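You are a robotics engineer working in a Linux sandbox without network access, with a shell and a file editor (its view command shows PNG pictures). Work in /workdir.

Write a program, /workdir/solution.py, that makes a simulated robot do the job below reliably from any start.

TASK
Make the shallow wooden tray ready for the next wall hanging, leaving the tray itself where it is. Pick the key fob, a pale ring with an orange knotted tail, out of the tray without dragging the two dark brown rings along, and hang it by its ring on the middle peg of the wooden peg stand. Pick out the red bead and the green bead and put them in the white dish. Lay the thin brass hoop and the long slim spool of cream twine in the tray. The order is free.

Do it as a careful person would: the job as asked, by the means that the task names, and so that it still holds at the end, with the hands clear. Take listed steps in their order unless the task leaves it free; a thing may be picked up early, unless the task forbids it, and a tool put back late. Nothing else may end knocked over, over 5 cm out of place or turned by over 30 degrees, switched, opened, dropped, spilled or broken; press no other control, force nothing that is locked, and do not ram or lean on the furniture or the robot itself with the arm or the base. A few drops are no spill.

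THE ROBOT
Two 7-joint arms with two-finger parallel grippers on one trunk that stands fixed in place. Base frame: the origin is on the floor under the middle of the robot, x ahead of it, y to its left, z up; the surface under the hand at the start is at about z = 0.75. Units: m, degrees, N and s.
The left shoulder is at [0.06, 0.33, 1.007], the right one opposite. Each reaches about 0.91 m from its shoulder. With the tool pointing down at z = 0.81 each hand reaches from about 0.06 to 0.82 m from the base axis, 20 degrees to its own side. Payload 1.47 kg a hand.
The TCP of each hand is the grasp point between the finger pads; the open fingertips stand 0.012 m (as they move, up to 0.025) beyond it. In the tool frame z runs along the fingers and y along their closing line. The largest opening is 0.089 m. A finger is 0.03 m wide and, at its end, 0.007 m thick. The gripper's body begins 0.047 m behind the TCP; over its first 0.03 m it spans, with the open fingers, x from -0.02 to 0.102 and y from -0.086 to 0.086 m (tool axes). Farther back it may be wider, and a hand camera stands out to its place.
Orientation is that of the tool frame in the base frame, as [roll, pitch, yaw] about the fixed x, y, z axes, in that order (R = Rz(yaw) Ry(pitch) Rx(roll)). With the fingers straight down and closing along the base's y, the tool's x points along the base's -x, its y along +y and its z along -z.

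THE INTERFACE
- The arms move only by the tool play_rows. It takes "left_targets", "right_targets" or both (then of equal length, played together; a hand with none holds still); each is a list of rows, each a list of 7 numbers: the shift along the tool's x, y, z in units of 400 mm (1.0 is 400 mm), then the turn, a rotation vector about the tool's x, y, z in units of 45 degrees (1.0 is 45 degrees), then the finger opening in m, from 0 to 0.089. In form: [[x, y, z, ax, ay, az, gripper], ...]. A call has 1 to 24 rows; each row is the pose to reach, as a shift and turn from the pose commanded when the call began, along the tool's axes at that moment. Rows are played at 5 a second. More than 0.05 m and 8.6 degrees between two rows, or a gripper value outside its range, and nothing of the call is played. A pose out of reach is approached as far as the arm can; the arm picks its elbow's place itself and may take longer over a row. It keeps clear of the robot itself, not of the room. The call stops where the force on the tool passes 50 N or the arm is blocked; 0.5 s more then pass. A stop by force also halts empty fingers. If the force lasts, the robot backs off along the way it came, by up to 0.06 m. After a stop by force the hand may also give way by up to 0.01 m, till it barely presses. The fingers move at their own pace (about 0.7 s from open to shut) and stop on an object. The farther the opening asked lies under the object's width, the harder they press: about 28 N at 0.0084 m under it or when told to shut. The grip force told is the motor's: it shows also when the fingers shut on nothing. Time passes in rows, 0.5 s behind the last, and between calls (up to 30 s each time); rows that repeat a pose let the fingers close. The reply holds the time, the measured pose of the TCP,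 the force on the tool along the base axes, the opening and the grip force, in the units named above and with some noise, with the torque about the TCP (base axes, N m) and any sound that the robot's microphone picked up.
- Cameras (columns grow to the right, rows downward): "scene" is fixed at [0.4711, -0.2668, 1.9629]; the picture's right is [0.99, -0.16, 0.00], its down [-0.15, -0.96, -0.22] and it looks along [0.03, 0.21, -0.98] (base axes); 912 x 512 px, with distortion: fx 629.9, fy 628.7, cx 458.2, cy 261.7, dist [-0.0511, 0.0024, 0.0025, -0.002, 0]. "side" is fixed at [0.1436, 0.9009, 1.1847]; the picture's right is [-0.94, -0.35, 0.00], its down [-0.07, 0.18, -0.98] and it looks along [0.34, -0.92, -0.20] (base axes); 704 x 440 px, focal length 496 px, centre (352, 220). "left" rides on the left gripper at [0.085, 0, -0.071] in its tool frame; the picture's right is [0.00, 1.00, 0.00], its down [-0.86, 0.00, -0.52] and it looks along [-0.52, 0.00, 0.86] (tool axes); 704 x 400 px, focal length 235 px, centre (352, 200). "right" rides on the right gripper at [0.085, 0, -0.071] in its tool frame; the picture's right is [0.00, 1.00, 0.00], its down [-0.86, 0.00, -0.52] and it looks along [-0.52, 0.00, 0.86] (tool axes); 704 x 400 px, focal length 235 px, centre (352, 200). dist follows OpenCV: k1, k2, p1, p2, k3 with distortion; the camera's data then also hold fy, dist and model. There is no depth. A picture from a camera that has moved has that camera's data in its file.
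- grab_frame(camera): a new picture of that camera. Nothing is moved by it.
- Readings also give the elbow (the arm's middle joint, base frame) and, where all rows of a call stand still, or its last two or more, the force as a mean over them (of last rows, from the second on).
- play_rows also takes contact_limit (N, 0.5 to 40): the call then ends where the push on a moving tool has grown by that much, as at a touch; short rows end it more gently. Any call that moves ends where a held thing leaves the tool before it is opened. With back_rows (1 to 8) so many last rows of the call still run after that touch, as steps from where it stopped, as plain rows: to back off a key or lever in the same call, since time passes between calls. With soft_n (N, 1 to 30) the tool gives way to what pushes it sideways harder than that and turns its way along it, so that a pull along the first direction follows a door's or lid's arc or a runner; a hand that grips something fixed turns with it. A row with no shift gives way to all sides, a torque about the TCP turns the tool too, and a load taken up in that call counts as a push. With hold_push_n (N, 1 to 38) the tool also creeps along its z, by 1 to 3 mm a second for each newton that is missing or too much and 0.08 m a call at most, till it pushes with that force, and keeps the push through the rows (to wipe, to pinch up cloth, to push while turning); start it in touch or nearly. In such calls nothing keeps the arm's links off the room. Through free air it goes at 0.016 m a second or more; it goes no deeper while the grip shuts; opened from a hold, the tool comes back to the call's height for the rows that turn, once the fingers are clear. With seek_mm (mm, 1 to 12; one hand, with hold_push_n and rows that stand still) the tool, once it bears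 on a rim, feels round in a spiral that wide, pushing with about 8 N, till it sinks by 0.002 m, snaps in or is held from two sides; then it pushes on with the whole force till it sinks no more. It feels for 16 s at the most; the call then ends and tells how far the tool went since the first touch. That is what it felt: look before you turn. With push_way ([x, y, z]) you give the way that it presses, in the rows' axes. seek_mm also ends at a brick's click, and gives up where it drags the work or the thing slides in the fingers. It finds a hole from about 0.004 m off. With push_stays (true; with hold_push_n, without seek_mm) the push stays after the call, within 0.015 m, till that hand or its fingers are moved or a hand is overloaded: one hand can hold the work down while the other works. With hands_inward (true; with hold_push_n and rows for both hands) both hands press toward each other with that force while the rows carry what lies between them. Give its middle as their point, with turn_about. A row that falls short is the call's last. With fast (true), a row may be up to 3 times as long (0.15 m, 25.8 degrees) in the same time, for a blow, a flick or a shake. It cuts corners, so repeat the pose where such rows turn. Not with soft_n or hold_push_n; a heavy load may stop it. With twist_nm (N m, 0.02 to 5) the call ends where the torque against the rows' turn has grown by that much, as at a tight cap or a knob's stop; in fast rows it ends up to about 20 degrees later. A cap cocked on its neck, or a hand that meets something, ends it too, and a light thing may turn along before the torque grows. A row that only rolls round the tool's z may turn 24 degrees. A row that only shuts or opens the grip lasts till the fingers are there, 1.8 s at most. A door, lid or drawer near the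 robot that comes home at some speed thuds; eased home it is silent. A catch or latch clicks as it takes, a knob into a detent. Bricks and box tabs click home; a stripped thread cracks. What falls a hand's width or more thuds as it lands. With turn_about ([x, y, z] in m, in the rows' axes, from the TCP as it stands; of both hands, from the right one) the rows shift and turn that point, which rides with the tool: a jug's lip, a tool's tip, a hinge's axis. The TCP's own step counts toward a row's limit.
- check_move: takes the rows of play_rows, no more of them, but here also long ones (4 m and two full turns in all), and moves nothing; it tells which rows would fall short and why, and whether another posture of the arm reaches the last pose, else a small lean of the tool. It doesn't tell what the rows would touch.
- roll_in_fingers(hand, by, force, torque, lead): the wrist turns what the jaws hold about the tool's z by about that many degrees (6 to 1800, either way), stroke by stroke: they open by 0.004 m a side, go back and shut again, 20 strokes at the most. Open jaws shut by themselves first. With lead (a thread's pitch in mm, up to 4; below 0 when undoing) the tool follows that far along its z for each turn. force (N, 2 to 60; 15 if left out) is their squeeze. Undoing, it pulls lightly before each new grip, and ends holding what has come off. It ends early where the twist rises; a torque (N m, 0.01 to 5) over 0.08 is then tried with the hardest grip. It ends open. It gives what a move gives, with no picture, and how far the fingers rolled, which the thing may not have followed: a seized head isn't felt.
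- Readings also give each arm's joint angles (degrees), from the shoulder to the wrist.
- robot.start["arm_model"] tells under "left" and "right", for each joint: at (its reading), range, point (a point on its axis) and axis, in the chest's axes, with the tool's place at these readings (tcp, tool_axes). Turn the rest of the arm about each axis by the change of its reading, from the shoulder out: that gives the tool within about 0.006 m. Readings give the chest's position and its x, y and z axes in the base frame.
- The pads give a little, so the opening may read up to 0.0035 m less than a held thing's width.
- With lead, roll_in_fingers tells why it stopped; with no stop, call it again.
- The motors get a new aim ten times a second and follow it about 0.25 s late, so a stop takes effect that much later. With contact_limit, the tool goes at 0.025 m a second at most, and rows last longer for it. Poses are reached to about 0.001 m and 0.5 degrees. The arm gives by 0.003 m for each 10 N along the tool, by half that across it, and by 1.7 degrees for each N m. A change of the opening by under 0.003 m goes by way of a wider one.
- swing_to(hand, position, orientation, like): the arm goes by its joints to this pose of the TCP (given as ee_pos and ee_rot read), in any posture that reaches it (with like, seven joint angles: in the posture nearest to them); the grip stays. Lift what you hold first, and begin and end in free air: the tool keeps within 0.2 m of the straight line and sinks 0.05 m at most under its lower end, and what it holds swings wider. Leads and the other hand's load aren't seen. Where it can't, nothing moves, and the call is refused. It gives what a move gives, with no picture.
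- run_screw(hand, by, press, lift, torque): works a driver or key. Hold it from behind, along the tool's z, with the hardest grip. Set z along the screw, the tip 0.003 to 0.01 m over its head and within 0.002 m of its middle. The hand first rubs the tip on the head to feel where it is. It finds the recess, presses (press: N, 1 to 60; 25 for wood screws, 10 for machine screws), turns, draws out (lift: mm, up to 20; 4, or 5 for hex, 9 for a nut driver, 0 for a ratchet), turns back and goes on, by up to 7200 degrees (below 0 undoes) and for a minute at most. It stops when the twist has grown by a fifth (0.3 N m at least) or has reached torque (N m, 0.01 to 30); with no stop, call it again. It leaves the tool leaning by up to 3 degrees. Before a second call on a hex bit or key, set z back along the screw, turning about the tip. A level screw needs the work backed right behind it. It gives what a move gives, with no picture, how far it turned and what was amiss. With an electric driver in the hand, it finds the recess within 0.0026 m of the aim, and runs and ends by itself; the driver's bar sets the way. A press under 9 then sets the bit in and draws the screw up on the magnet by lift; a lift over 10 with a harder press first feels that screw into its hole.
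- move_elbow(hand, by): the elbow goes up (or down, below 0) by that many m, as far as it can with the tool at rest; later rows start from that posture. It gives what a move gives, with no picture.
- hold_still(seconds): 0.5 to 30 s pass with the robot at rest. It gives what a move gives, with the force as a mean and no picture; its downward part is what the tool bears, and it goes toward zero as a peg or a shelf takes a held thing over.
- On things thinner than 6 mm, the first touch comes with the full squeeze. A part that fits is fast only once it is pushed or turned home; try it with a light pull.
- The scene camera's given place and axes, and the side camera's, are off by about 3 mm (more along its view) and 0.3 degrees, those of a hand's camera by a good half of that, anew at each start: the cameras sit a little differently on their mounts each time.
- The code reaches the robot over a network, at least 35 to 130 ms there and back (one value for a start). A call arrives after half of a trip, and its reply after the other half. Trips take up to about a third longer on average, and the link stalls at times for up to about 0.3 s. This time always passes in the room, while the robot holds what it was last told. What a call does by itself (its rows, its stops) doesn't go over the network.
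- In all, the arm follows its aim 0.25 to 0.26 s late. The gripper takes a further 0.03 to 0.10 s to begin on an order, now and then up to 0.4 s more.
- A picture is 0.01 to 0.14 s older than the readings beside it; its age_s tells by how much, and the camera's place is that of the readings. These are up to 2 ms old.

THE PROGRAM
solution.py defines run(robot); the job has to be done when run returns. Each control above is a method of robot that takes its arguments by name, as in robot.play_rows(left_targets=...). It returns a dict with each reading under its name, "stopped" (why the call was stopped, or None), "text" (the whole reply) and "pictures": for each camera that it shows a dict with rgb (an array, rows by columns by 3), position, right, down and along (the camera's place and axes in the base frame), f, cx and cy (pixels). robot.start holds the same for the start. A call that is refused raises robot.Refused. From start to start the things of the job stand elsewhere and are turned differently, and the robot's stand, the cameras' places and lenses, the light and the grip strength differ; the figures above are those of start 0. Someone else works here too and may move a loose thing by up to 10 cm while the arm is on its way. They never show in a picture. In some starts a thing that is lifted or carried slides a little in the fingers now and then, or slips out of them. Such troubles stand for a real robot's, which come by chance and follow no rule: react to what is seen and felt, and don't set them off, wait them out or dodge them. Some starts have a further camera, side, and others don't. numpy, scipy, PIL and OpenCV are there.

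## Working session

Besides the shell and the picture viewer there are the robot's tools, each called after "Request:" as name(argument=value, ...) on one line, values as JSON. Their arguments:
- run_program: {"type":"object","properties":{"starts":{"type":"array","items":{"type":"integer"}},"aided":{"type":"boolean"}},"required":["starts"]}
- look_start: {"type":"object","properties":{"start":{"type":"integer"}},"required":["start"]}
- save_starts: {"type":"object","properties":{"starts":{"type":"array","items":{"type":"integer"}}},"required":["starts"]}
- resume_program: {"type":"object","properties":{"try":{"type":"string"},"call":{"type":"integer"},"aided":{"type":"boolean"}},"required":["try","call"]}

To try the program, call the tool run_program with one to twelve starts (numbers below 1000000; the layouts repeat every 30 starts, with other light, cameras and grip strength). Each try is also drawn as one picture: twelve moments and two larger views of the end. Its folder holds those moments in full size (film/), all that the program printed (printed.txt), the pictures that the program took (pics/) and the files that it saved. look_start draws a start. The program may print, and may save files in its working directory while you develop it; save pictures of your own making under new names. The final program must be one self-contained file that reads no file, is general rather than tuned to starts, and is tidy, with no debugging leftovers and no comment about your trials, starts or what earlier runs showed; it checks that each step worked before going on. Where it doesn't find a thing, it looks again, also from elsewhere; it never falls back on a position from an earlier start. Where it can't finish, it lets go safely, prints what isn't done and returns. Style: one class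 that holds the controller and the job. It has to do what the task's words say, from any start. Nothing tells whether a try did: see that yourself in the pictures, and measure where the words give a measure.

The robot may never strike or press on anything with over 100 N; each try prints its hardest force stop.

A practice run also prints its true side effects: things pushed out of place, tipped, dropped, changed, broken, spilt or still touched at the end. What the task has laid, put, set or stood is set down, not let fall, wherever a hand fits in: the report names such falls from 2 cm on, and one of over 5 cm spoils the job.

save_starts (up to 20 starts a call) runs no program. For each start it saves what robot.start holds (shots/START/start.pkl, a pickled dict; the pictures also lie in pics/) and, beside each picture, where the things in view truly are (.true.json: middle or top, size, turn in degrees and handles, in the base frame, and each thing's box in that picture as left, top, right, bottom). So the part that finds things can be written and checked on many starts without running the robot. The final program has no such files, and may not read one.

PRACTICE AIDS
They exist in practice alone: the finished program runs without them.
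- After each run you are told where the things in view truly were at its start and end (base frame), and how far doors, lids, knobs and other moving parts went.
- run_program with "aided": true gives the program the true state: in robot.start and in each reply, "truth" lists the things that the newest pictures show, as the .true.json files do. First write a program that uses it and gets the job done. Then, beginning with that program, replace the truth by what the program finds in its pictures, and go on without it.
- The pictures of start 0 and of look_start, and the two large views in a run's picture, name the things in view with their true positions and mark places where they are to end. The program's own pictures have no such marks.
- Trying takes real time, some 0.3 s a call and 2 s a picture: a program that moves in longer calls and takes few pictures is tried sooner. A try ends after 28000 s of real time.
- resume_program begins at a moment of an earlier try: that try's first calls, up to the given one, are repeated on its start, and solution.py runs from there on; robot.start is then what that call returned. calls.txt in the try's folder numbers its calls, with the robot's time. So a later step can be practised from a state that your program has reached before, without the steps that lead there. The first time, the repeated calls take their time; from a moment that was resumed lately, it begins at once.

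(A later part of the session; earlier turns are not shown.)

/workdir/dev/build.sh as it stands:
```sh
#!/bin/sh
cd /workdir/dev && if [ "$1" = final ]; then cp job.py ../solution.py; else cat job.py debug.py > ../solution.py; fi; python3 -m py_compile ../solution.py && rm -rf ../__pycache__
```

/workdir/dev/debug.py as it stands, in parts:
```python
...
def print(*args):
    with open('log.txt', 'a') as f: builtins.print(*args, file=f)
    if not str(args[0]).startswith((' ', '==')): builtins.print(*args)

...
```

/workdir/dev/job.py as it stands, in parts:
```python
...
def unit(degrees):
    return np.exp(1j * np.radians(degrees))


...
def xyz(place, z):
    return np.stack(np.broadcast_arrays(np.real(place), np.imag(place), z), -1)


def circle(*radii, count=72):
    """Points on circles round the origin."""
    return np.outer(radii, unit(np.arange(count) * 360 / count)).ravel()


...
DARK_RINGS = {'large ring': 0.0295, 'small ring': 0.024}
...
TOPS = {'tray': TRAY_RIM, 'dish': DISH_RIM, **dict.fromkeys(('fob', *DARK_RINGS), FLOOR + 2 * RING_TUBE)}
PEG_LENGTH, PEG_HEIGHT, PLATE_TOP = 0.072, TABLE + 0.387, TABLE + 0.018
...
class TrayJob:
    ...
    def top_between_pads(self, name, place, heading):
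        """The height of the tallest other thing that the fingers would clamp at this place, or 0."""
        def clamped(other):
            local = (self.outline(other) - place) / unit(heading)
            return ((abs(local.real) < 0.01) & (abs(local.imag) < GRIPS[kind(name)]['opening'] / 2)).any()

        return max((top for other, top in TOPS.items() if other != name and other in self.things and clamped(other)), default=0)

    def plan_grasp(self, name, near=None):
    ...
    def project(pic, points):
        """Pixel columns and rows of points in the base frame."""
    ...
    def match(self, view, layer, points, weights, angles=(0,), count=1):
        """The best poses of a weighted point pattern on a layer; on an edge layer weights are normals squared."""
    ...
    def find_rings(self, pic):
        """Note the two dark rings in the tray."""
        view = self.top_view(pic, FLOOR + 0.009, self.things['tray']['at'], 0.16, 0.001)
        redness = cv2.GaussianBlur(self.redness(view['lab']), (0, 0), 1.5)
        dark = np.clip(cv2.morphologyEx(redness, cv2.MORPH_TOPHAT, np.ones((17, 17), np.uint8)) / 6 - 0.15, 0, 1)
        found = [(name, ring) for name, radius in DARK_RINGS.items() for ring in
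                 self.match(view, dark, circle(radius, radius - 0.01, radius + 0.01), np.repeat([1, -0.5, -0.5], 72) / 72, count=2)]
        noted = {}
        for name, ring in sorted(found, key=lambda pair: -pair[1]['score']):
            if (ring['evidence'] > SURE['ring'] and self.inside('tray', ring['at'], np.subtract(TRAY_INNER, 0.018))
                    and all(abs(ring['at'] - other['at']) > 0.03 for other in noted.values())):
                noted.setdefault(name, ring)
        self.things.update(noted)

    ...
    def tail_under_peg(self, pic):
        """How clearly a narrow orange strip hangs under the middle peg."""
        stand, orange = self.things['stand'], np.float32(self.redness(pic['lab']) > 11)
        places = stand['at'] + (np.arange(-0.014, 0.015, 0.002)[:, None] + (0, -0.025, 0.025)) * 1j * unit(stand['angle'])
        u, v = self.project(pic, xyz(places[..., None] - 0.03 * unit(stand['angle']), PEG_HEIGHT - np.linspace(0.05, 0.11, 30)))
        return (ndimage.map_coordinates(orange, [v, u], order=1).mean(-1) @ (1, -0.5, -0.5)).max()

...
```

```bash
cd /workdir/dev; python3 -m pyflakes job.py 2>&1 | head; awk '{ if (length($0)>125) print FILENAME": "FNR": "length($0) }' job.py; grep -n "open(\|pickle\|truth\|start [0-9]\|trial\|debug\|TODO" job.py; grep -n "#" job.py | grep -v "# ------"; python3 - <<'E'
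import ast,re
s=open('job.py').read(); t=ast.parse(s)
names=[n.name for n in ast.walk(t) if isinstance(n,ast.FunctionDef)]+[x.id for n in t.body if isinstance(n,ast.Assign) for x in ast.walk(n.targets[0]) if isinstance(x,ast.Name)]
print([n for n in names if len(re.findall(r'\b'+n+r'\b',s))<2])
E
sed -n '/def pick/,/def lay_in_dish/p' job.py
```

```text
python3.13: No module named pyflakes
job.py: 465: 128
job.py: 857: 132
job.py: 953: 128
50:# Shapes of the things
52:FLOOR = TABLE + 0.005  # of the tray and of the dish
73:# How each kind is gripped: the opening before, the widths that tell of a good hold, the opening that
74:# lets it go, the TCP's height over the ground, the tilt, and where its middle may lie from the TCP.
75:# The hoop is held well only when its curve is wedged across the whole width of the pads.
84:# The match that counts as a sighting, and the colour that the pictures are balanced to
88:# The robot's places
113:        self.hand = None  # the one that is away from its rest
114:        self.held = None  # what it holds, how, and where that was taken
115:        self.things = {}  # last known poses
116:        self.fallen = None  # what has slipped out of the fingers and not been taken up again
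117:        self.on_peg = False  # the fob, as far as is known
191:        if name == 'spool':  # from here its near end shows too poorly to tell the place along its length
197:        # The hoop is pinched at neighbouring places until the width tells that its wire is well wedged.
543:            if 'left the tool' in stop:  # the grip's width has shown that it was only the spool's loose cord
961:        soft, blue = cv2.GaussianBlur(view['lab'], (0, 0), 2.5), np.float32([1, 0, -0.6])  # blue is the last to wash out
['__init__']
    def pick(self, name):
        grip, self.fallen = GRIPS[kind(name)], None
        hand = self.use(self.hand_for(name, self.things[name]['at']))
        heading, offset = self.plan_grasp(name)
        self.opening[hand] = grip['opening']
        self.travel(hand, self.things[name]['at'] - offset * unit(heading), CARRY, heading, grip['tilt'])
        seen = self.things[name]['at']
        if not self.confirm(name, self.look(hand), 0.04 if name == 'spool' else 0.02):
            raise RuntimeError('no longer where it was seen')
        if name == 'spool':  # from here its near end shows too poorly to tell the place along its length
            way = unit(self.things[name]['angle'])
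            self.things[name]['at'] -= ((self.things[name]['at'] - seen) / way).real * way
        if name in ('fob', 'spool'):
            heading, offset = self.plan_grasp(name, heading)

        # The hoop is pinched at neighbouring places until the width tells that its wire is well wedged.
        for tries, heading in enumerate(heading + np.tile((0, 10, -10), 2)):
            place = self.things[name]['at'] - offset * unit(heading)
            self.close_on(name, place, heading)
            if name != 'hoop' or not 0.003 < self.width(hand) < 0.0075 - 0.0002 * tries:
                break
        self.held = dict(name=name, offset=offset, angle=self.things[name]['angle'] - heading,
                         taken=(place, heading, grip['tilt']))
        del self.things[name]
        self.check_hold()
        self.move(hand, place, self.carry_height(), heading, grip['tilt'], step=0.012, still=0)

    def close_on(self, name, place, heading):
        """Sink over a thing and shut the fingers.

        Flat things are taken with the fingertips on the ground. With something in the way, they shut just above that.
        """
        hand, grip = self.hand, GRIPS[kind(name)]
        z = self.ground(place) + grip['height']
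        if self.opening[hand] != grip['opening']:
            self.set_opening(hand, grip['opening'])
        self.move(hand, place, max(self.stance(hand)[2], z + 0.003), heading, grip['tilt'])
        hurdle = self.top_between_pads(name, place, heading) + fingertip(grip['opening'])
        reached = self.lower(hand, max(z - 0.008 * (name in ('fob', 'hoop')), hurdle))
        cramped = reached > z + 0.006
        if cramped:
            self.move(hand, z=reached + 0.002 + fingertip(grip['widths'][0]) - fingertip(grip['opening']))
        elif name == 'hoop':
            self.move(hand, z=reached - 0.0015, still=2)
        self.set_opening(hand, 0)
        if cramped and self.width(hand) < grip['widths'][0]:
            if kind(name) in ('bead', 'fob'):
                self.draw_free(name)
            raise RuntimeError('the fingers had no room beside it')

    def draw_free(self, name):
        """Set the shut fingertips on a bead or into the fob's ring, and draw it toward open ground."""
        hand, place, clearances = self.hand, self.things[name]['at'], self.clearances(name)
        way = max(circle(1, count=24), key=lambda way: sum(clearance(self.outline(name) + shift * way)
                                                           for clearance in clearances for shift in (0.008, 0.016, 0.025)))
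        heading = min(self.headings(place, bearing(way), 180), key=lambda along: abs(along - self.stance(hand)[3]))
        self.travel(hand, place, CARRY, heading, 0)
        self.lower(hand, self.ground(place) + fingertip(0) + 0.002)
        self.move(hand, place + 0.025 * way, step=0.003, **({} if name == 'fob' else dict(hold_push_n=1.5)))
        self.move(hand, z=CARRY, step=0.012)

    def lay_in_dish(self):
```

View /workdir/runs/030_start308/film.png

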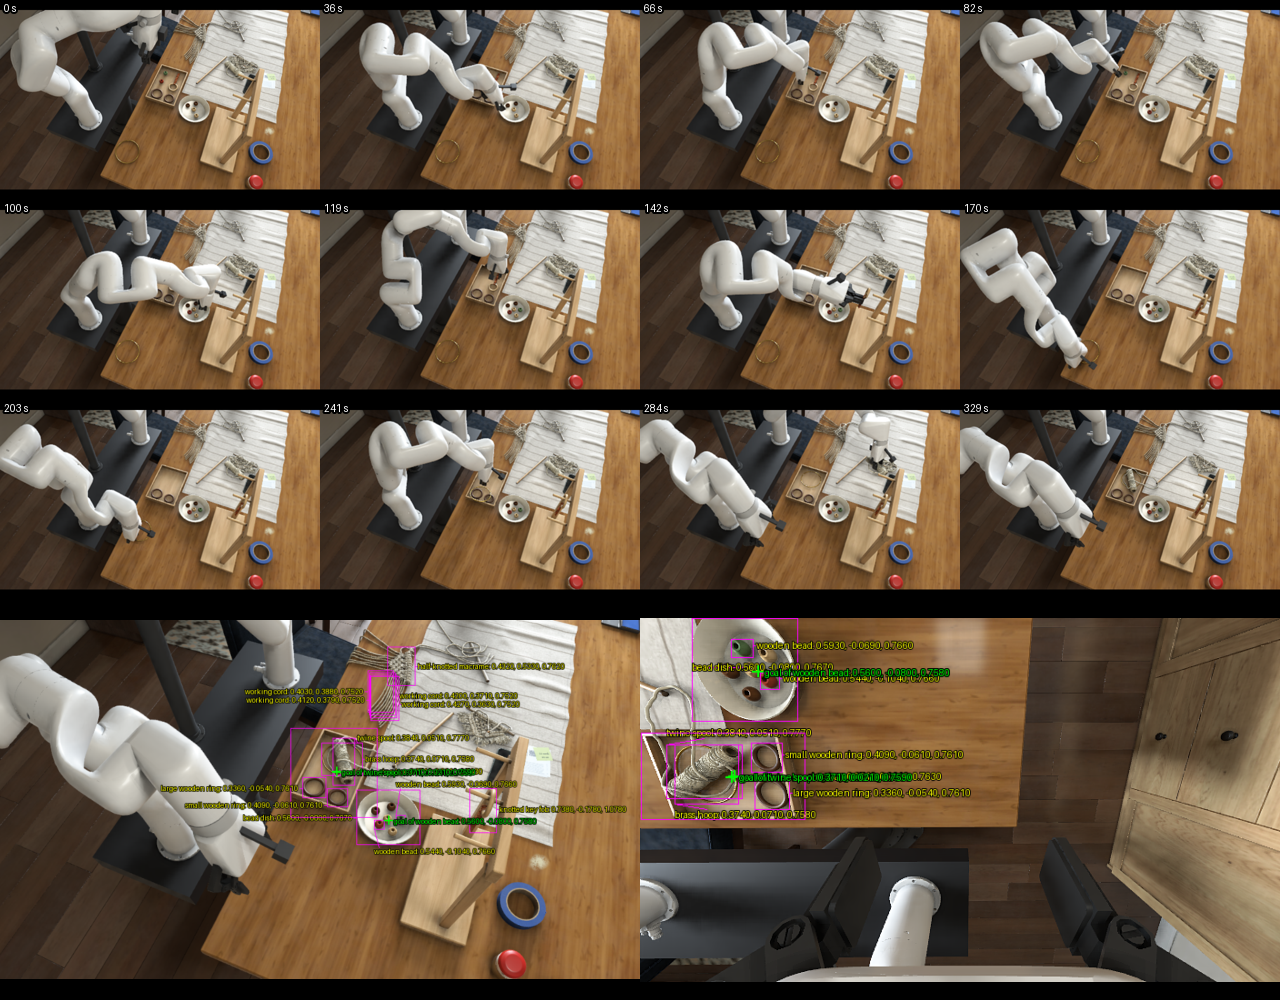

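```bash
cd /workdir/dev; python3 - <<'E'
s=open('job.py').read()
def rep(a,b):
    global s
    assert s.count(a)==1,a
    s=s.replace(a,b)
rep('''        return max((top for other, top in TOPS.items() if other != name and other in self.things and clamped(other)), default=0)
''','''        return max((TOPS[other] for other in self.things if other != name and other in TOPS and clamped(other)), default=0)
''')
rep('''        found = [(name, ring) for name, radius in DARK_RINGS.items() for ring in
                 self.match(view, dark, circle(radius, radius - 0.01, radius + 0.01), np.repeat([1, -0.5, -0.5], 72) / 72, count=2)]
''','''        weights = np.repeat([1, -0.5, -0.5], 72) / 72
        found = [(name, ring) for name, radius in DARK_RINGS.items()
                 for ring in self.match(view, dark, circle(radius, radius - 0.01, radius + 0.01), weights, count=2)]
''')
rep('''        u, v = self.project(pic, xyz(places[..., None] - 0.03 * unit(stand['angle']), PEG_HEIGHT - np.linspace(0.05, 0.11, 30)))
''','''        heights = PEG_HEIGHT - np.linspace(0.05, 0.11, 30)
        u, v = self.project(pic, xyz(places[..., None] - 0.03 * unit(stand['angle']), heights))
''')
open('job.py','w').write(s)
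E
cp job.py job_v8.py; ./build.sh final; cmp job.py ../solution.py && wc -l ../solution.py; grep -c "^class " ../solution.py
```

```text
1045 ../solution.py
1
```

Request:
run_program(starts=[432,4963,5024,61035,7006,80017,9018,123409,240020,356001,678922,999983])

```text
start 432: the program ran to its end; ended at 266 s after 125 calls; force stops 0; side effects: none; picture: runs/031_start432/film.png
truly, at the start (base frame, m): knotted key fob middle [0.232, 0.026, 0.761], turned -4.0 degrees; middle peg top [0.675, -0.18, 1.138], turned -90.0 degrees; wooden bead middle [0.308, 0.052, 0.767], turned -94.0 degrees; bead dish middle [0.51, -0.08, 0.767], turned 90.0 degrees; wooden bead middle [0.304, -0.013, 0.767], turned -94.0 degrees; brass hoop middle [0.405, -0.384, 0.752], turned -55.0 degrees; ring tray top [0.269, 0.064, 0.755], turned -94.0 degrees; twine spool middle [0.664, 0.27, 0.77], turned -124.0 degrees; ring tray middle [0.269, 0.064, 0.763], turned -94.0 degrees; small wooden ring middle [0.234, 0.146, 0.761], turned -94.0 degrees; large wooden ring middle [0.309, 0.137, 0.761], turned -94.0 degrees
truly, at the end (base frame, m): knotted key fob middle [0.686, -0.18, 1.079], turned -90.0 degrees; middle peg top [0.675, -0.18, 1.138], turned -90.0 degrees; wooden bead middle [0.495, -0.105, 0.766], turned -67.0 degrees; bead dish middle [0.51, -0.08, 0.767], turned 90.0 degrees; wooden bead middle [0.546, -0.068, 0.766], turned -67.0 degrees; brass hoop middle [0.259, 0.015, 0.758], turned -58.0 degrees; ring tray top [0.269, 0.064, 0.755], turned -93.0 degrees; twine spool middle [0.254, 0.029, 0.778], turned -149.0 degrees; ring tray middle [0.269, 0.064, 0.763], turned -93.0 degrees; small wooden ring middle [0.234, 0.146, 0.761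], turned -93.0 degrees; large wooden ring middle [0.309, 0.137, 0.761], turned -93.0 degrees; half-knotted macrame middle [0.382, 0.533, 0.762], turned 90.0 degrees; working cord middle [0.353, 0.388, 0.752]; working cord middle [0.362, 0.379, 0.752]; working cord middle [0.37, 0.371, 0.752]; working cord middle [0.386, 0.364, 0.752]
truly, parts that move: phone side button slides from 0 (shut) to 1 (open) mm: -0 at the start, -0 to -0 on the way, -0 at the end
All is in its place.

start 4963: the program ran to its end; ended at 278 s after 132 calls; force stops 0; side effects: none; picture: runs/031_start4963/film.png
truly, at the start (base frame, m): knotted key fob middle [0.316, 0.083, 0.761], turned -164.0 degrees; middle peg top [0.675, -0.18, 1.138], turned -90.0 degrees; wooden bead middle [0.252, 0.034, 0.767], turned 106.0 degrees; bead dish middle [0.51, -0.08, 0.767], turned 90.0 degrees; wooden bead middle [0.234, 0.096, 0.767], turned 106.0 degrees; brass hoop middle [0.428, -0.392, 0.752], turned 112.0 degrees; ring tray top [0.293, 0.035, 0.755], turned 106.0 degrees; twine spool middle [0.664, 0.27, 0.77], turned -124.0 degrees; ring tray middle [0.293, 0.035, 0.763], turned 106.0 degrees; small wooden ring middle [0.354, -0.031, 0.761], turned 106.0 degrees; large wooden ring middle [0.28, -0.047, 0.761], turned 106.0 degrees
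truly, at the end (base frame, m): knotted key fob middle [0.682, -0.18, 1.079], turned -90.0 degrees; middle peg top [0.675, -0.18, 1.138], turned -90.0 degrees; wooden bead middle [0.492, -0.105, 0.766], turned 105.0 degrees; bead dish middle [0.51, -0.08, 0.767], turned 90.0 degrees; wooden bead middle [0.541, -0.071, 0.766], turned 115.0 degrees; brass hoop middle [0.284, 0.077, 0.758], turned 103.0 degrees; ring tray top [0.293, 0.035, 0.755], turned 106.0 degrees; twine spool middle [0.289, 0.068, 0.778], turned -129.0 degrees; ring tray middle [0.293, 0.035, 0.763], turned 106.0 degrees; small wooden ring middle [0.354, -0.031, 0.761], turned 106.0 degrees; large wooden ring middle [0.28, -0.047, 0.761], turned 106.0 degrees; half-knotted macrame middle [0.382, 0.533, 0.762], turned 90.0 degrees; working cord middle [0.353, 0.388, 0.752]; working cord middle [0.362, 0.379, 0.752]; working cord middle [0.37, 0.371, 0.752]; working cord middle [0.386, 0.364, 0.752]
truly, parts that move: phone side button slides from 0 (shut) to 1 (open) mm: -0 at the start, -0 to -0 on the way, -0 at the end
hoop: the fingers do not hold it.
All is in its place.

start 5024: the program ran to its end; ended at 278 s after 131 calls; force stops 0; side effects: none; picture: runs/031_start5024/film.png
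truly, at the start (base frame, m): knotted key fob middle [0.455, 0.06, 0.761], turned 180.0 degrees; middle peg top [0.775, -0.18, 1.138], turned -90.0 degrees; wooden bead middle [0.38, 0.03, 0.767], turned 90.0 degrees; bead dish middle [0.61, -0.08, 0.767], turned 90.0 degrees; wooden bead middle [0.38, 0.095, 0.767], turned 90.0 degrees; brass hoop middle [0.372, -0.247, 0.752], turned -56.0 degrees; ring tray top [0.42, 0.02, 0.755], turned 90.0 degrees; twine spool middle [0.764, 0.27, 0.77], turned -124.0 degrees; ring tray middle [0.42, 0.02, 0.763], turned 90.0 degrees; small wooden ring middle [0.46, -0.06, 0.761], turned 90.0 degrees; large wooden ring middle [0.385, -0.055, 0.761], turned 90.0 degrees
truly, at the end (base frame, m): knotted key fob middle [0.785, -0.18, 1.078], turned -91.0 degrees; middle peg top [0.775, -0.18, 1.138], turned -90.0 degrees; wooden bead middle [0.59, -0.103, 0.766], turned 103.0 degrees; bead dish middle [0.61, -0.08, 0.767], turned 90.0 degrees; wooden bead middle [0.642, -0.067, 0.766], turned 113.0 degrees; brass hoop middle [0.432, 0.068, 0.758], turned -56.0 degrees; ring tray top [0.421, 0.02, 0.755], turned 90.0 degrees; twine spool middle [0.437, 0.053, 0.779], turned -170.0 degrees; ring tray middle [0.421, 0.02, 0.763], turned 90.0 degrees; small wooden ring middle [0.461, -0.06, 0.761], turned 90.0 degrees; large wooden ring middle [0.386, -0.054, 0.761], turned 90.0 degrees; working cord middle [0.453, 0.388, 0.752]; working cord middle [0.462, 0.379, 0.752]; working cord middle [0.47, 0.371, 0.752]; working cord middle [0.477, 0.363, 0.752]; working cord middle [0.486, 0.364, 0.752]
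truly, parts that move: phone side button slides from 0 (shut) to 1 (open) mm: -0 at the start, -0 to -0 on the way, -0 at the end
All is in its place.

start 61035: the program ran to its end; ended at 261 s after 125 calls; force stops 0; side effects: none; picture: runs/031_start61035/film.png
truly, at the start (base frame, m): knotted key fob middle [0.455, 0.06, 0.761], turned 180.0 degrees; middle peg top [0.775, -0.18, 1.138], turned -90.0 degrees; wooden bead middle [0.38, 0.03, 0.767], turned 90.0 degrees; bead dish middle [0.61, -0.08, 0.767], turned 90.0 degrees; wooden bead middle [0.38, 0.095, 0.767], turned 90.0 degrees; brass hoop middle [0.391, -0.305, 0.752], turned -134.0 degrees; ring tray top [0.42, 0.02, 0.755], turned 90.0 degrees; twine spool middle [0.764, 0.27, 0.77], turned -124.0 degrees; ring tray middle [0.42, 0.02, 0.763], turned 90.0 degrees; small wooden ring middle [0.46, -0.06, 0.761], turned 90.0 degrees; large wooden ring middle [0.385, -0.055, 0.761], turned 90.0 degrees
truly, at the end (base frame, m): knotted key fob middle [0.787, -0.181, 1.078], turned -91.0 degrees; middle peg top [0.775, -0.18, 1.138], turned -90.0 degrees; wooden bead middle [0.593, -0.104, 0.766], turned 114.0 degrees; bead dish middle [0.61, -0.08, 0.767], turned 90.0 degrees; wooden bead middle [0.642, -0.067, 0.766], turned 113.0 degrees; brass hoop middle [0.43, 0.065, 0.758], turned -135.0 degrees; ring tray top [0.421, 0.02, 0.755], turned 90.0 degrees; twine spool middle [0.433, 0.053, 0.778], turned -149.0 degrees; ring tray middle [0.421, 0.02, 0.763], turned 90.0 degrees; small wooden ring middle [0.46, -0.06, 0.761], turned 90.0 degrees; large wooden ring middle [0.385, -0.055, 0.761], turned 90.0 degrees; working cord middle [0.453, 0.388, 0.752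]; working cord middle [0.462, 0.379, 0.752]; working cord middle [0.35, 0.484, 0.738]; working cord middle [0.47, 0.371, 0.752]; working cord middle [0.343, 0.514, 0.741]
truly, parts that move: phone side button slides from 0 (shut) to 1 (open) mm: -0 at the start, -0 to -0 on the way, -0 at the end
All is in its place.

start 7006: the program ran to its end; ended at 266 s after 141 calls; force stops 0; side effects: none; picture: runs/031_start7006/film.png
truly, at the start (base frame, m): knotted key fob middle [0.323, 0.055, 0.761], turned 178.0 degrees; middle peg top [0.675, -0.18, 1.138], turned -90.0 degrees; wooden bead middle [0.247, 0.028, 0.767], turned 88.0 degrees; bead dish middle [0.51, -0.08, 0.767], turned 90.0 degrees; wooden bead middle [0.25, 0.093, 0.767], turned 88.0 degrees; brass hoop middle [0.251, -0.314, 0.752], turned -2.0 degrees; ring tray top [0.287, 0.016, 0.755], turned 88.0 degrees; twine spool middle [0.664, 0.27, 0.77], turned -124.0 degrees; ring tray middle [0.287, 0.016, 0.763], turned 88.0 degrees; small wooden ring middle [0.324, -0.065, 0.761], turned 88.0 degrees; large wooden ring middle [0.249, -0.058, 0.761], turned 88.0 degrees
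truly, at the end (base frame, m): knotted key fob middle [0.684, -0.18, 1.079], turned -91.0 degrees; middle peg top [0.675, -0.18, 1.138], turned -90.0 degrees; wooden bead middle [0.491, -0.103, 0.766], turned 105.0 degrees; bead dish middle [0.51, -0.08, 0.767], turned 90.0 degrees; wooden bead middle [0.55, -0.065, 0.766], turned -22.0 degrees; brass hoop middle [0.251, -0.314, 0.752], turned -2.0 degrees; ring tray top [0.287, 0.016, 0.755], turned 88.0 degrees; twine spool middle [0.275, 0.042, 0.775], turned -158.0 degrees; ring tray middle [0.287, 0.016, 0.763], turned 88.0 degrees; small wooden ring middle [0.324, -0.065, 0.761], turned 88.0 degrees; large wooden ring middle [0.249, -0.058, 0.761], turned 88.0 degrees; half-knotted macrame middle [0.382, 0.533, 0.762], turned 90.0 degrees; working cord middle [0.353, 0.388, 0.752]; working cord middle [0.362, 0.379, 0.752]; working cord middle [0.37, 0.371, 0.752]; working cord middle [0.386, 0.364, 0.752]
truly, parts that move: phone side button slides from 0 (shut) to 1 (open) mm: -0 at the start, -0 to -0 on the way, -0 at the end
hoop: the arm does not reach that far.
hoop: the arm does not reach that far.
hoop: the arm does not reach that far.
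hoop: the arm does not reach that far.
hoop: the arm does not reach that far.
hoop: the arm does not reach that far.
hoop: the arm does not reach that far.
hoop: the arm does not reach that far.
Not in its place: hoop.

start 80017: the program ran to its end; ended at 263 s after 125 calls; force stops 0; side effects: none; picture: runs/031_start80017/film.png
truly, at the start (base frame, m): knotted key fob middle [0.447, 0.032, 0.761], turned 171.0 degrees; middle peg top [0.775, -0.23, 1.138], turned -90.0 degrees; wooden bead middle [0.368, 0.014, 0.767], turned 81.0 degrees; bead dish middle [0.61, -0.13, 0.767], turned 90.0 degrees; wooden bead middle [0.378, 0.078, 0.767], turned 81.0 degrees; brass hoop middle [0.407, -0.394, 0.752], turned 3.0 degrees; ring tray top [0.406, -0.002, 0.755], turned 81.0 degrees; twine spool middle [0.764, 0.22, 0.77], turned -124.0 degrees; ring tray middle [0.406, -0.002, 0.763], turned 81.0 degrees; small wooden ring middle [0.433, -0.087, 0.761], turned 81.0 degrees; large wooden ring middle [0.36, -0.071, 0.761], turned 81.0 degrees
truly, at the end (base frame, m): knotted key fob middle [0.787, -0.23, 1.078], turned -90.0 degrees; middle peg top [0.775, -0.23, 1.138], turned -90.0 degrees; wooden bead middle [0.594, -0.154, 0.766], turned 106.0 degrees; bead dish middle [0.61, -0.13, 0.767], turned 90.0 degrees; wooden bead middle [0.643, -0.123, 0.766], turned 79.0 degrees; brass hoop middle [0.423, 0.041, 0.758], turned 3.0 degrees; ring tray top [0.407, -0.002, 0.755], turned 81.0 degrees; twine spool middle [0.42, 0.029, 0.778], turned -158.0 degrees; ring tray middle [0.407, -0.002, 0.763], turned 81.0 degrees; small wooden ring middle [0.434, -0.087, 0.761], turned 81.0 degrees; large wooden ring middle [0.361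, -0.071, 0.761], turned 81.0 degrees; half-knotted macrame middle [0.482, 0.483, 0.762], turned 90.0 degrees; working cord middle [0.343, 0.464, 0.741]; working cord middle [0.35, 0.434, 0.738]; working cord middle [0.341, 0.444, 0.733]; working cord middle [0.453, 0.338, 0.752]
truly, parts that move: phone side button slides from 0 (shut) to 1 (open) mm: -0 at the start, -0 to -0 on the way, -0 at the end
All is in its place.

start 9018: the program ran to its end; ended at 255 s after 125 calls; force stops 0; side effects: none; picture: runs/031_start9018/film.png
truly, at the start (base frame, m): knotted key fob middle [0.239, -0.04, 0.761], turned -5.0 degrees; middle peg top [0.675, -0.18, 1.138], turned -90.0 degrees; wooden bead middle [0.316, -0.016, 0.767], turned -95.0 degrees; bead dish middle [0.51, -0.08, 0.767], turned 90.0 degrees; wooden bead middle [0.311, -0.081, 0.767], turned -95.0 degrees; brass hoop middle [0.355, -0.35, 0.752], turned 97.0 degrees; ring tray top [0.277, -0.003, 0.755], turned -95.0 degrees; twine spool middle [0.664, 0.27, 0.77], turned -124.0 degrees; ring tray middle [0.277, -0.003, 0.763], turned -95.0 degrees; small wooden ring middle [0.244, 0.08, 0.761], turned -95.0 degrees; large wooden ring middle [0.318, 0.069, 0.761], turned -95.0 degrees
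truly, at the end (base frame, m): knotted key fob middle [0.684, -0.179, 1.079], turned -90.0 degrees; middle peg top [0.675, -0.18, 1.138], turned -90.0 degrees; wooden bead middle [0.493, -0.104, 0.766], turned -68.0 degrees; bead dish middle [0.51, -0.08, 0.767], turned 90.0 degrees; wooden bead middle [0.543, -0.068, 0.766], turned -68.0 degrees; brass hoop middle [0.263, -0.05, 0.758], turned 97.0 degrees; ring tray top [0.277, -0.003, 0.755], turned -95.0 degrees; twine spool middle [0.255, -0.034, 0.777], turned -146.0 degrees; ring tray middle [0.277, -0.003, 0.763], turned -95.0 degrees; small wooden ring middle [0.244, 0.08, 0.761], turned -95.0 degrees; large wooden ring middle [0.318, 0.069, 0.761], turned -95.0 degrees; half-knotted macrame middle [0.382, 0.533, 0.762], turned 90.0 degrees; working cord middle [0.353, 0.388, 0.752]; working cord middle [0.362, 0.379, 0.752]; working cord middle [0.37, 0.371, 0.752]; working cord middle [0.386, 0.364, 0.752]
truly, parts that move: phone side button slides from 0 (shut) to 1 (open) mm: -0 at the start, -0 to -0 on the way, -0 at the end
All is in its place.

start 123409: the program ran to its end; ended at 313 s after 162 calls; force stops 0; side effects: none; picture: runs/031_start123409/film.png
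truly, at the start (base frame, m): knotted key fob middle [0.355, 0.06, 0.761], turned 180.0 degrees; middle peg top [0.675, -0.18, 1.138], turned -90.0 degrees; wooden bead middle [0.28, 0.03, 0.767], turned 90.0 degrees; bead dish middle [0.51, -0.08, 0.767], turned 90.0 degrees; wooden bead middle [0.28, 0.095, 0.767], turned 90.0 degrees; brass hoop middle [0.331, -0.32, 0.752], turned -71.0 degrees; ring tray top [0.32, 0.02, 0.755], turned 90.0 degrees; twine spool middle [0.664, 0.27, 0.77], turned -124.0 degrees; ring tray middle [0.32, 0.02, 0.763], turned 90.0 degrees; small wooden ring middle [0.36, -0.06, 0.761], turned 90.0 degrees; large wooden ring middle [0.285, -0.055, 0.761], turned 90.0 degrees
truly, at the end (base frame, m): knotted key fob middle [0.686, -0.18, 1.078], turned -90.0 degrees; middle peg top [0.675, -0.18, 1.138], turned -90.0 degrees; wooden bead middle [0.489, -0.106, 0.766], turned 103.0 degrees; bead dish middle [0.51, -0.08, 0.767], turned 90.0 degrees; wooden bead middle [0.541, -0.068, 0.766], turned 119.0 degrees; brass hoop middle [0.328, 0.072, 0.758], turned -69.0 degrees; ring tray top [0.321, 0.022, 0.755], turned 89.0 degrees; twine spool middle [0.34, 0.047, 0.778], turned 117.0 degrees; ring tray middle [0.321, 0.022, 0.763], turned 89.0 degrees; small wooden ring middle [0.356, -0.068, 0.761], turned 103.0 degrees; large wooden ring middle [0.286, -0.053, 0.761], turned 89.0 degrees; half-knotted macrame middle [0.382, 0.533, 0.762], turned 90.0 degrees; working cord middle [0.353, 0.388, 0.752]; working cord middle [0.362, 0.379, 0.752]; working cord middle [0.37, 0.371, 0.752]; working cord middle [0.386, 0.364, 0.752]
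truly, parts that move: phone side button slides from 0 (shut) to 1 (open) mm: -0 at the start, -0 to -0 on the way, -0 at the end
hoop: the fingers do not hold it.
All is in its place.

start 240020: the program ran to its end; ended at 254 s after 117 calls; force stops 0; side effects: none; picture: runs/031_start240020/film.png
truly, at the start (base frame, m): knotted key fob middle [0.355, 0.11, 0.761], turned -180.0 degrees; middle peg top [0.675, -0.13, 1.138], turned -90.0 degrees; wooden bead middle [0.28, 0.08, 0.767], turned 90.0 degrees; bead dish middle [0.51, -0.03, 0.767], turned 90.0 degrees; wooden bead middle [0.28, 0.145, 0.767], turned 90.0 degrees; brass hoop middle [0.366, -0.322, 0.752], turned 29.0 degrees; ring tray top [0.32, 0.07, 0.755], turned 90.0 degrees; twine spool middle [0.664, 0.32, 0.77], turned -124.0 degrees; ring tray middle [0.32, 0.07, 0.763], turned 90.0 degrees; small wooden ring middle [0.36, -0.01, 0.761], turned 90.0 degrees; large wooden ring middle [0.285, -0.005, 0.761], turned 90.0 degrees
truly, at the end (base frame, m): knotted key fob middle [0.683, -0.13, 1.079], turned -90.0 degrees; middle peg top [0.675, -0.13, 1.138], turned -90.0 degrees; wooden bead middle [0.49, -0.053, 0.766], turned 110.0 degrees; bead dish middle [0.51, -0.03, 0.767], turned 90.0 degrees; wooden bead middle [0.556, -0.017, 0.766], turned -31.0 degrees; brass hoop middle [0.331, 0.115, 0.758], turned 31.0 degrees; ring tray top [0.32, 0.07, 0.755], turned 90.0 degrees; twine spool middle [0.316, 0.112, 0.778], turned -130.0 degrees; ring tray middle [0.32, 0.07, 0.763], turned 90.0 degrees; small wooden ring middle [0.36, -0.01, 0.761], turned 90.0 degrees; large wooden ring middle [0.285, -0.005, 0.761], turned 90.0 degrees; working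 cord middle [0.362, 0.429, 0.752]; working cord middle [0.37, 0.421, 0.752]; working cord middle [0.386, 0.414, 0.752]; working cord middle [0.353, 0.438, 0.752]; working cord middle [0.377, 0.413, 0.752]
truly, parts that move: phone side button slides from 0 (shut) to 1 (open) mm: -0 at the start, -0 to -0 on the way, -0 at the end
All is in its place.

start 356001: the program ran to its end; ended at 254 s after 119 calls; force stops 0; side effects: none; picture: runs/031_start356001/film.png
truly, at the start (base frame, m): knotted key fob middle [0.35, 0.052, 0.761], turned -4.0 degrees; middle peg top [0.775, -0.18, 1.138], turned -90.0 degrees; wooden bead middle [0.427, 0.077, 0.767], turned -94.0 degrees; bead dish middle [0.61, -0.08, 0.767], turned 90.0 degrees; wooden bead middle [0.423, 0.013, 0.767], turned -94.0 degrees; brass hoop middle [0.457, -0.319, 0.752], turned -149.0 degrees; ring tray top [0.388, 0.09, 0.755], turned -94.0 degrees; twine spool middle [0.764, 0.27, 0.77], turned -124.0 degrees; ring tray middle [0.388, 0.09, 0.763], turned -94.0 degrees; small wooden ring middle [0.353, 0.172, 0.761], turned -94.0 degrees; large wooden ring middle [0.428, 0.163, 0.761], turned -94.0 degrees
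truly, at the end (base frame, m): knotted key fob middle [0.786, -0.18, 1.079], turned -90.0 degrees; middle peg top [0.775, -0.18, 1.138], turned -90.0 degrees; wooden bead middle [0.592, -0.104, 0.766], turned -57.0 degrees; bead dish middle [0.61, -0.08, 0.767], turned 90.0 degrees; wooden bead middle [0.636, -0.068, 0.766], turned -30.0 degrees; brass hoop middle [0.374, 0.044, 0.758], turned -151.0 degrees; ring tray top [0.388, 0.09, 0.755], turned -94.0 degrees; twine spool middle [0.371, 0.054, 0.778], turned -150.0 degrees; ring tray middle [0.388, 0.09, 0.763], turned -94.0 degrees; small wooden ring middle [0.353, 0.173, 0.761], turned -94.0 degrees; large wooden ring middle [0.428, 0.163, 0.761], turned -94.0 degrees; working cord middle [0.453, 0.388, 0.752]; working cord middle [0.462, 0.379, 0.752]; working cord middle [0.35, 0.484, 0.738]; working cord middle [0.47, 0.371, 0.752]; half-knotted macrame middle [0.482, 0.533, 0.762], turned 90.0 degrees
truly, parts that move: phone side button slides from 0 (shut) to 1 (open) mm: -0 at the start, -0 to -0 on the way, -0 at the end
All is in its place.

start 678922: the program ran to its end; ended at 273 s after 131 calls; force stops 0; side effects: none; picture: runs/031_start678922/film.png
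truly, at the start (base frame, m): knotted key fob middle [0.425, 0.029, 0.761], turned -180.0 degrees; middle peg top [0.775, -0.18, 1.138], turned -90.0 degrees; wooden bead middle [0.35, -0.001, 0.767], turned 91.0 degrees; bead dish middle [0.61, -0.08, 0.767], turned 90.0 degrees; wooden bead middle [0.349, 0.064, 0.767], turned 91.0 degrees; brass hoop middle [0.377, -0.309, 0.752], turned -44.0 degrees; ring tray top [0.39, -0.011, 0.755], turned 91.0 degrees; twine spool middle [0.764, 0.27, 0.77], turned -124.0 degrees; ring tray middle [0.39, -0.011, 0.763], turned 91.0 degrees; small wooden ring middle [0.431, -0.091, 0.761], turned 90.0 degrees; large wooden ring middle [0.356, -0.086, 0.761], turned 90.0 degrees
truly, at the end (base frame, m): knotted key fob middle [0.784, -0.18, 1.079], turned -89.0 degrees; middle peg top [0.775, -0.18, 1.138], turned -90.0 degrees; wooden bead middle [0.594, -0.104, 0.766], turned 110.0 degrees; bead dish middle [0.61, -0.08, 0.767], turned 90.0 degrees; wooden bead middle [0.65, -0.064, 0.766], turned -25.0 degrees; brass hoop middle [0.4, 0.042, 0.758], turned -42.0 degrees; ring tray top [0.39, -0.011, 0.755], turned 90.0 degrees; twine spool middle [0.405, 0.022, 0.777], turned 21.0 degrees; ring tray middle [0.39, -0.011, 0.763], turned 90.0 degrees; small wooden ring middle [0.431, -0.091, 0.761], turned 90.0 degrees; large wooden ring middle [0.356, -0.086, 0.761], turned 90.0 degrees; working cord middle [0.453, 0.388, 0.752]; working cord middle [0.462, 0.379, 0.752]; working cord middle [0.47, 0.371, 0.752]; working cord middle [0.477, 0.363, 0.752]; working cord middle [0.486, 0.364, 0.752]
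truly, parts that move: phone side button slides from 0 (shut) to 1 (open) mm: -0 at the start, -0 to -0 on the way, -0 at the end
All is in its place.

start 999983: the program ran to its end; ended at 257 s after 119 calls; force stops 0; side effects: none; picture: runs/031_start999983/film.png
truly, at the start (base frame, m): knotted key fob middle [0.364, 0.194, 0.761], turned 179.0 degrees; middle peg top [0.725, -0.13, 1.138], turned -90.0 degrees; wooden bead middle [0.289, 0.165, 0.767], turned 89.0 degrees; bead dish middle [0.56, -0.03, 0.767], turned 90.0 degrees; wooden bead middle [0.29, 0.23, 0.767], turned 89.0 degrees; brass hoop middle [0.415, -0.222, 0.752], turned 102.0 degrees; ring tray top [0.329, 0.155, 0.755], turned 89.0 degrees; twine spool middle [0.714, 0.32, 0.77], turned -124.0 degrees; ring tray middle [0.329, 0.155, 0.763], turned 89.0 degrees; small wooden ring middle [0.368, 0.075, 0.761], turned 89.0 degrees; large wooden ring middle [0.293, 0.08, 0.761], turned 89.0 degrees
truly, at the end (base frame, m): knotted key fob middle [0.737, -0.13, 1.078], turned -90.0 degrees; middle peg top [0.725, -0.13, 1.138], turned -90.0 degrees; wooden bead middle [0.54, -0.057, 0.766], turned 107.0 degrees; bead dish middle [0.56, -0.03, 0.767], turned 90.0 degrees; wooden bead middle [0.6, -0.016, 0.766], turned -20.0 degrees; brass hoop middle [0.336, 0.201, 0.758], turned 103.0 degrees; ring tray top [0.329, 0.155, 0.755], turned 89.0 degrees; twine spool middle [0.343, 0.184, 0.777], turned -156.0 degrees; ring tray middle [0.329, 0.155, 0.763], turned 89.0 degrees; small wooden ring middle [0.368, 0.075, 0.761], turned 89.0 degrees; large wooden ring middle [0.293, 0.08, 0.761], turned 89.0 degrees; working cord middle [0.403, 0.438,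 0.752]; working cord middle [0.412, 0.429, 0.752]; working cord middle [0.42, 0.421, 0.752]; working cord middle [0.427, 0.413, 0.752]; working cord middle [0.436, 0.414, 0.752]
truly, parts that move: phone side button slides from 0 (shut) to 1 (open) mm: -0 at the start, -0 to -0 on the way, -0 at the end
All is in its place.
```

```bash
cd /workdir; ls; ls runs | tail -15; cat runs/031_start7006/calls.txt | tail -60; cat runs/031_start7006/printed.txt
```

```text
dev
pics
runs
shots
solution.py
start0
030_start401
030_start60
030_start91
031_start123409
031_start240020
031_start356001
031_start432
031_start4963
031_start5024
031_start61035
031_start678922
031_start7006
031_start80017
031_start9018
031_start999983
82 177.5 s play_rows
83 177.6 s grab_frame
84 179.1 s play_rows
85 179.9 s play_rows
86 181.7 s play_rows
87 182.4 s play_rows
88 183.7 s play_rows
89 183.8 s grab_frame
90 184.8 s play_rows
91 186.4 s play_rows
92 187.1 s play_rows
93 188.3 s play_rows
94 188.4 s grab_frame
95 190.0 s play_rows
96 191.9 s play_rows
97 192.9 s play_rows
98 194.1 s play_rows
99 194.1 s grab_frame
100 195.7 s play_rows
101 197.5 s play_rows
102 198.2 s play_rows
103 199.4 s play_rows
104 199.5 s grab_frame
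105 201.1 s play_rows
106 202.6 s play_rows
107 203.4 s play_rows
108 204.6 s play_rows
109 204.6 s grab_frame
110 207.4 s play_rows
111 210.2 s play_rows
112 210.2 s grab_frame
113 212.3 s play_rows
114 212.4 s grab_frame
115 214.9 s play_rows
116 215.0 s grab_frame
117 216.5 s play_rows
118 218.2 s play_rows
119 220.2 s play_rows
120 222.4 s play_rows
121 223.7 s play_rows
122 227.9 s play_rows
123 228.0 s grab_frame
124 230.2 s play_rows
125 232.2 s play_rows
126 233.8 s play_rows
127 235.5 s play_rows
128 237.1 s play_rows
129 240.6 s play_rows
130 244.2 s play_rows
131 244.3 s grab_frame
132 246.9 s play_rows
133 246.9 s grab_frame
134 251.9 s play_rows
135 251.9 s grab_frame
136 257.5 s swing_to
137 260.7 s play_rows
138 260.8 s grab_frame
139 262.3 s play_rows
140 262.4 s grab_frame
141 265.5 s play_rows
hoop: the arm does not reach that far.
hoop: the arm does not reach that far.
hoop: the arm does not reach that far.
hoop: the arm does not reach that far.
hoop: the arm does not reach that far.
hoop: the arm does not reach that far.
hoop: the arm does not reach that far.
hoop: the arm does not reach that far.
Not in its place: hoop.
```

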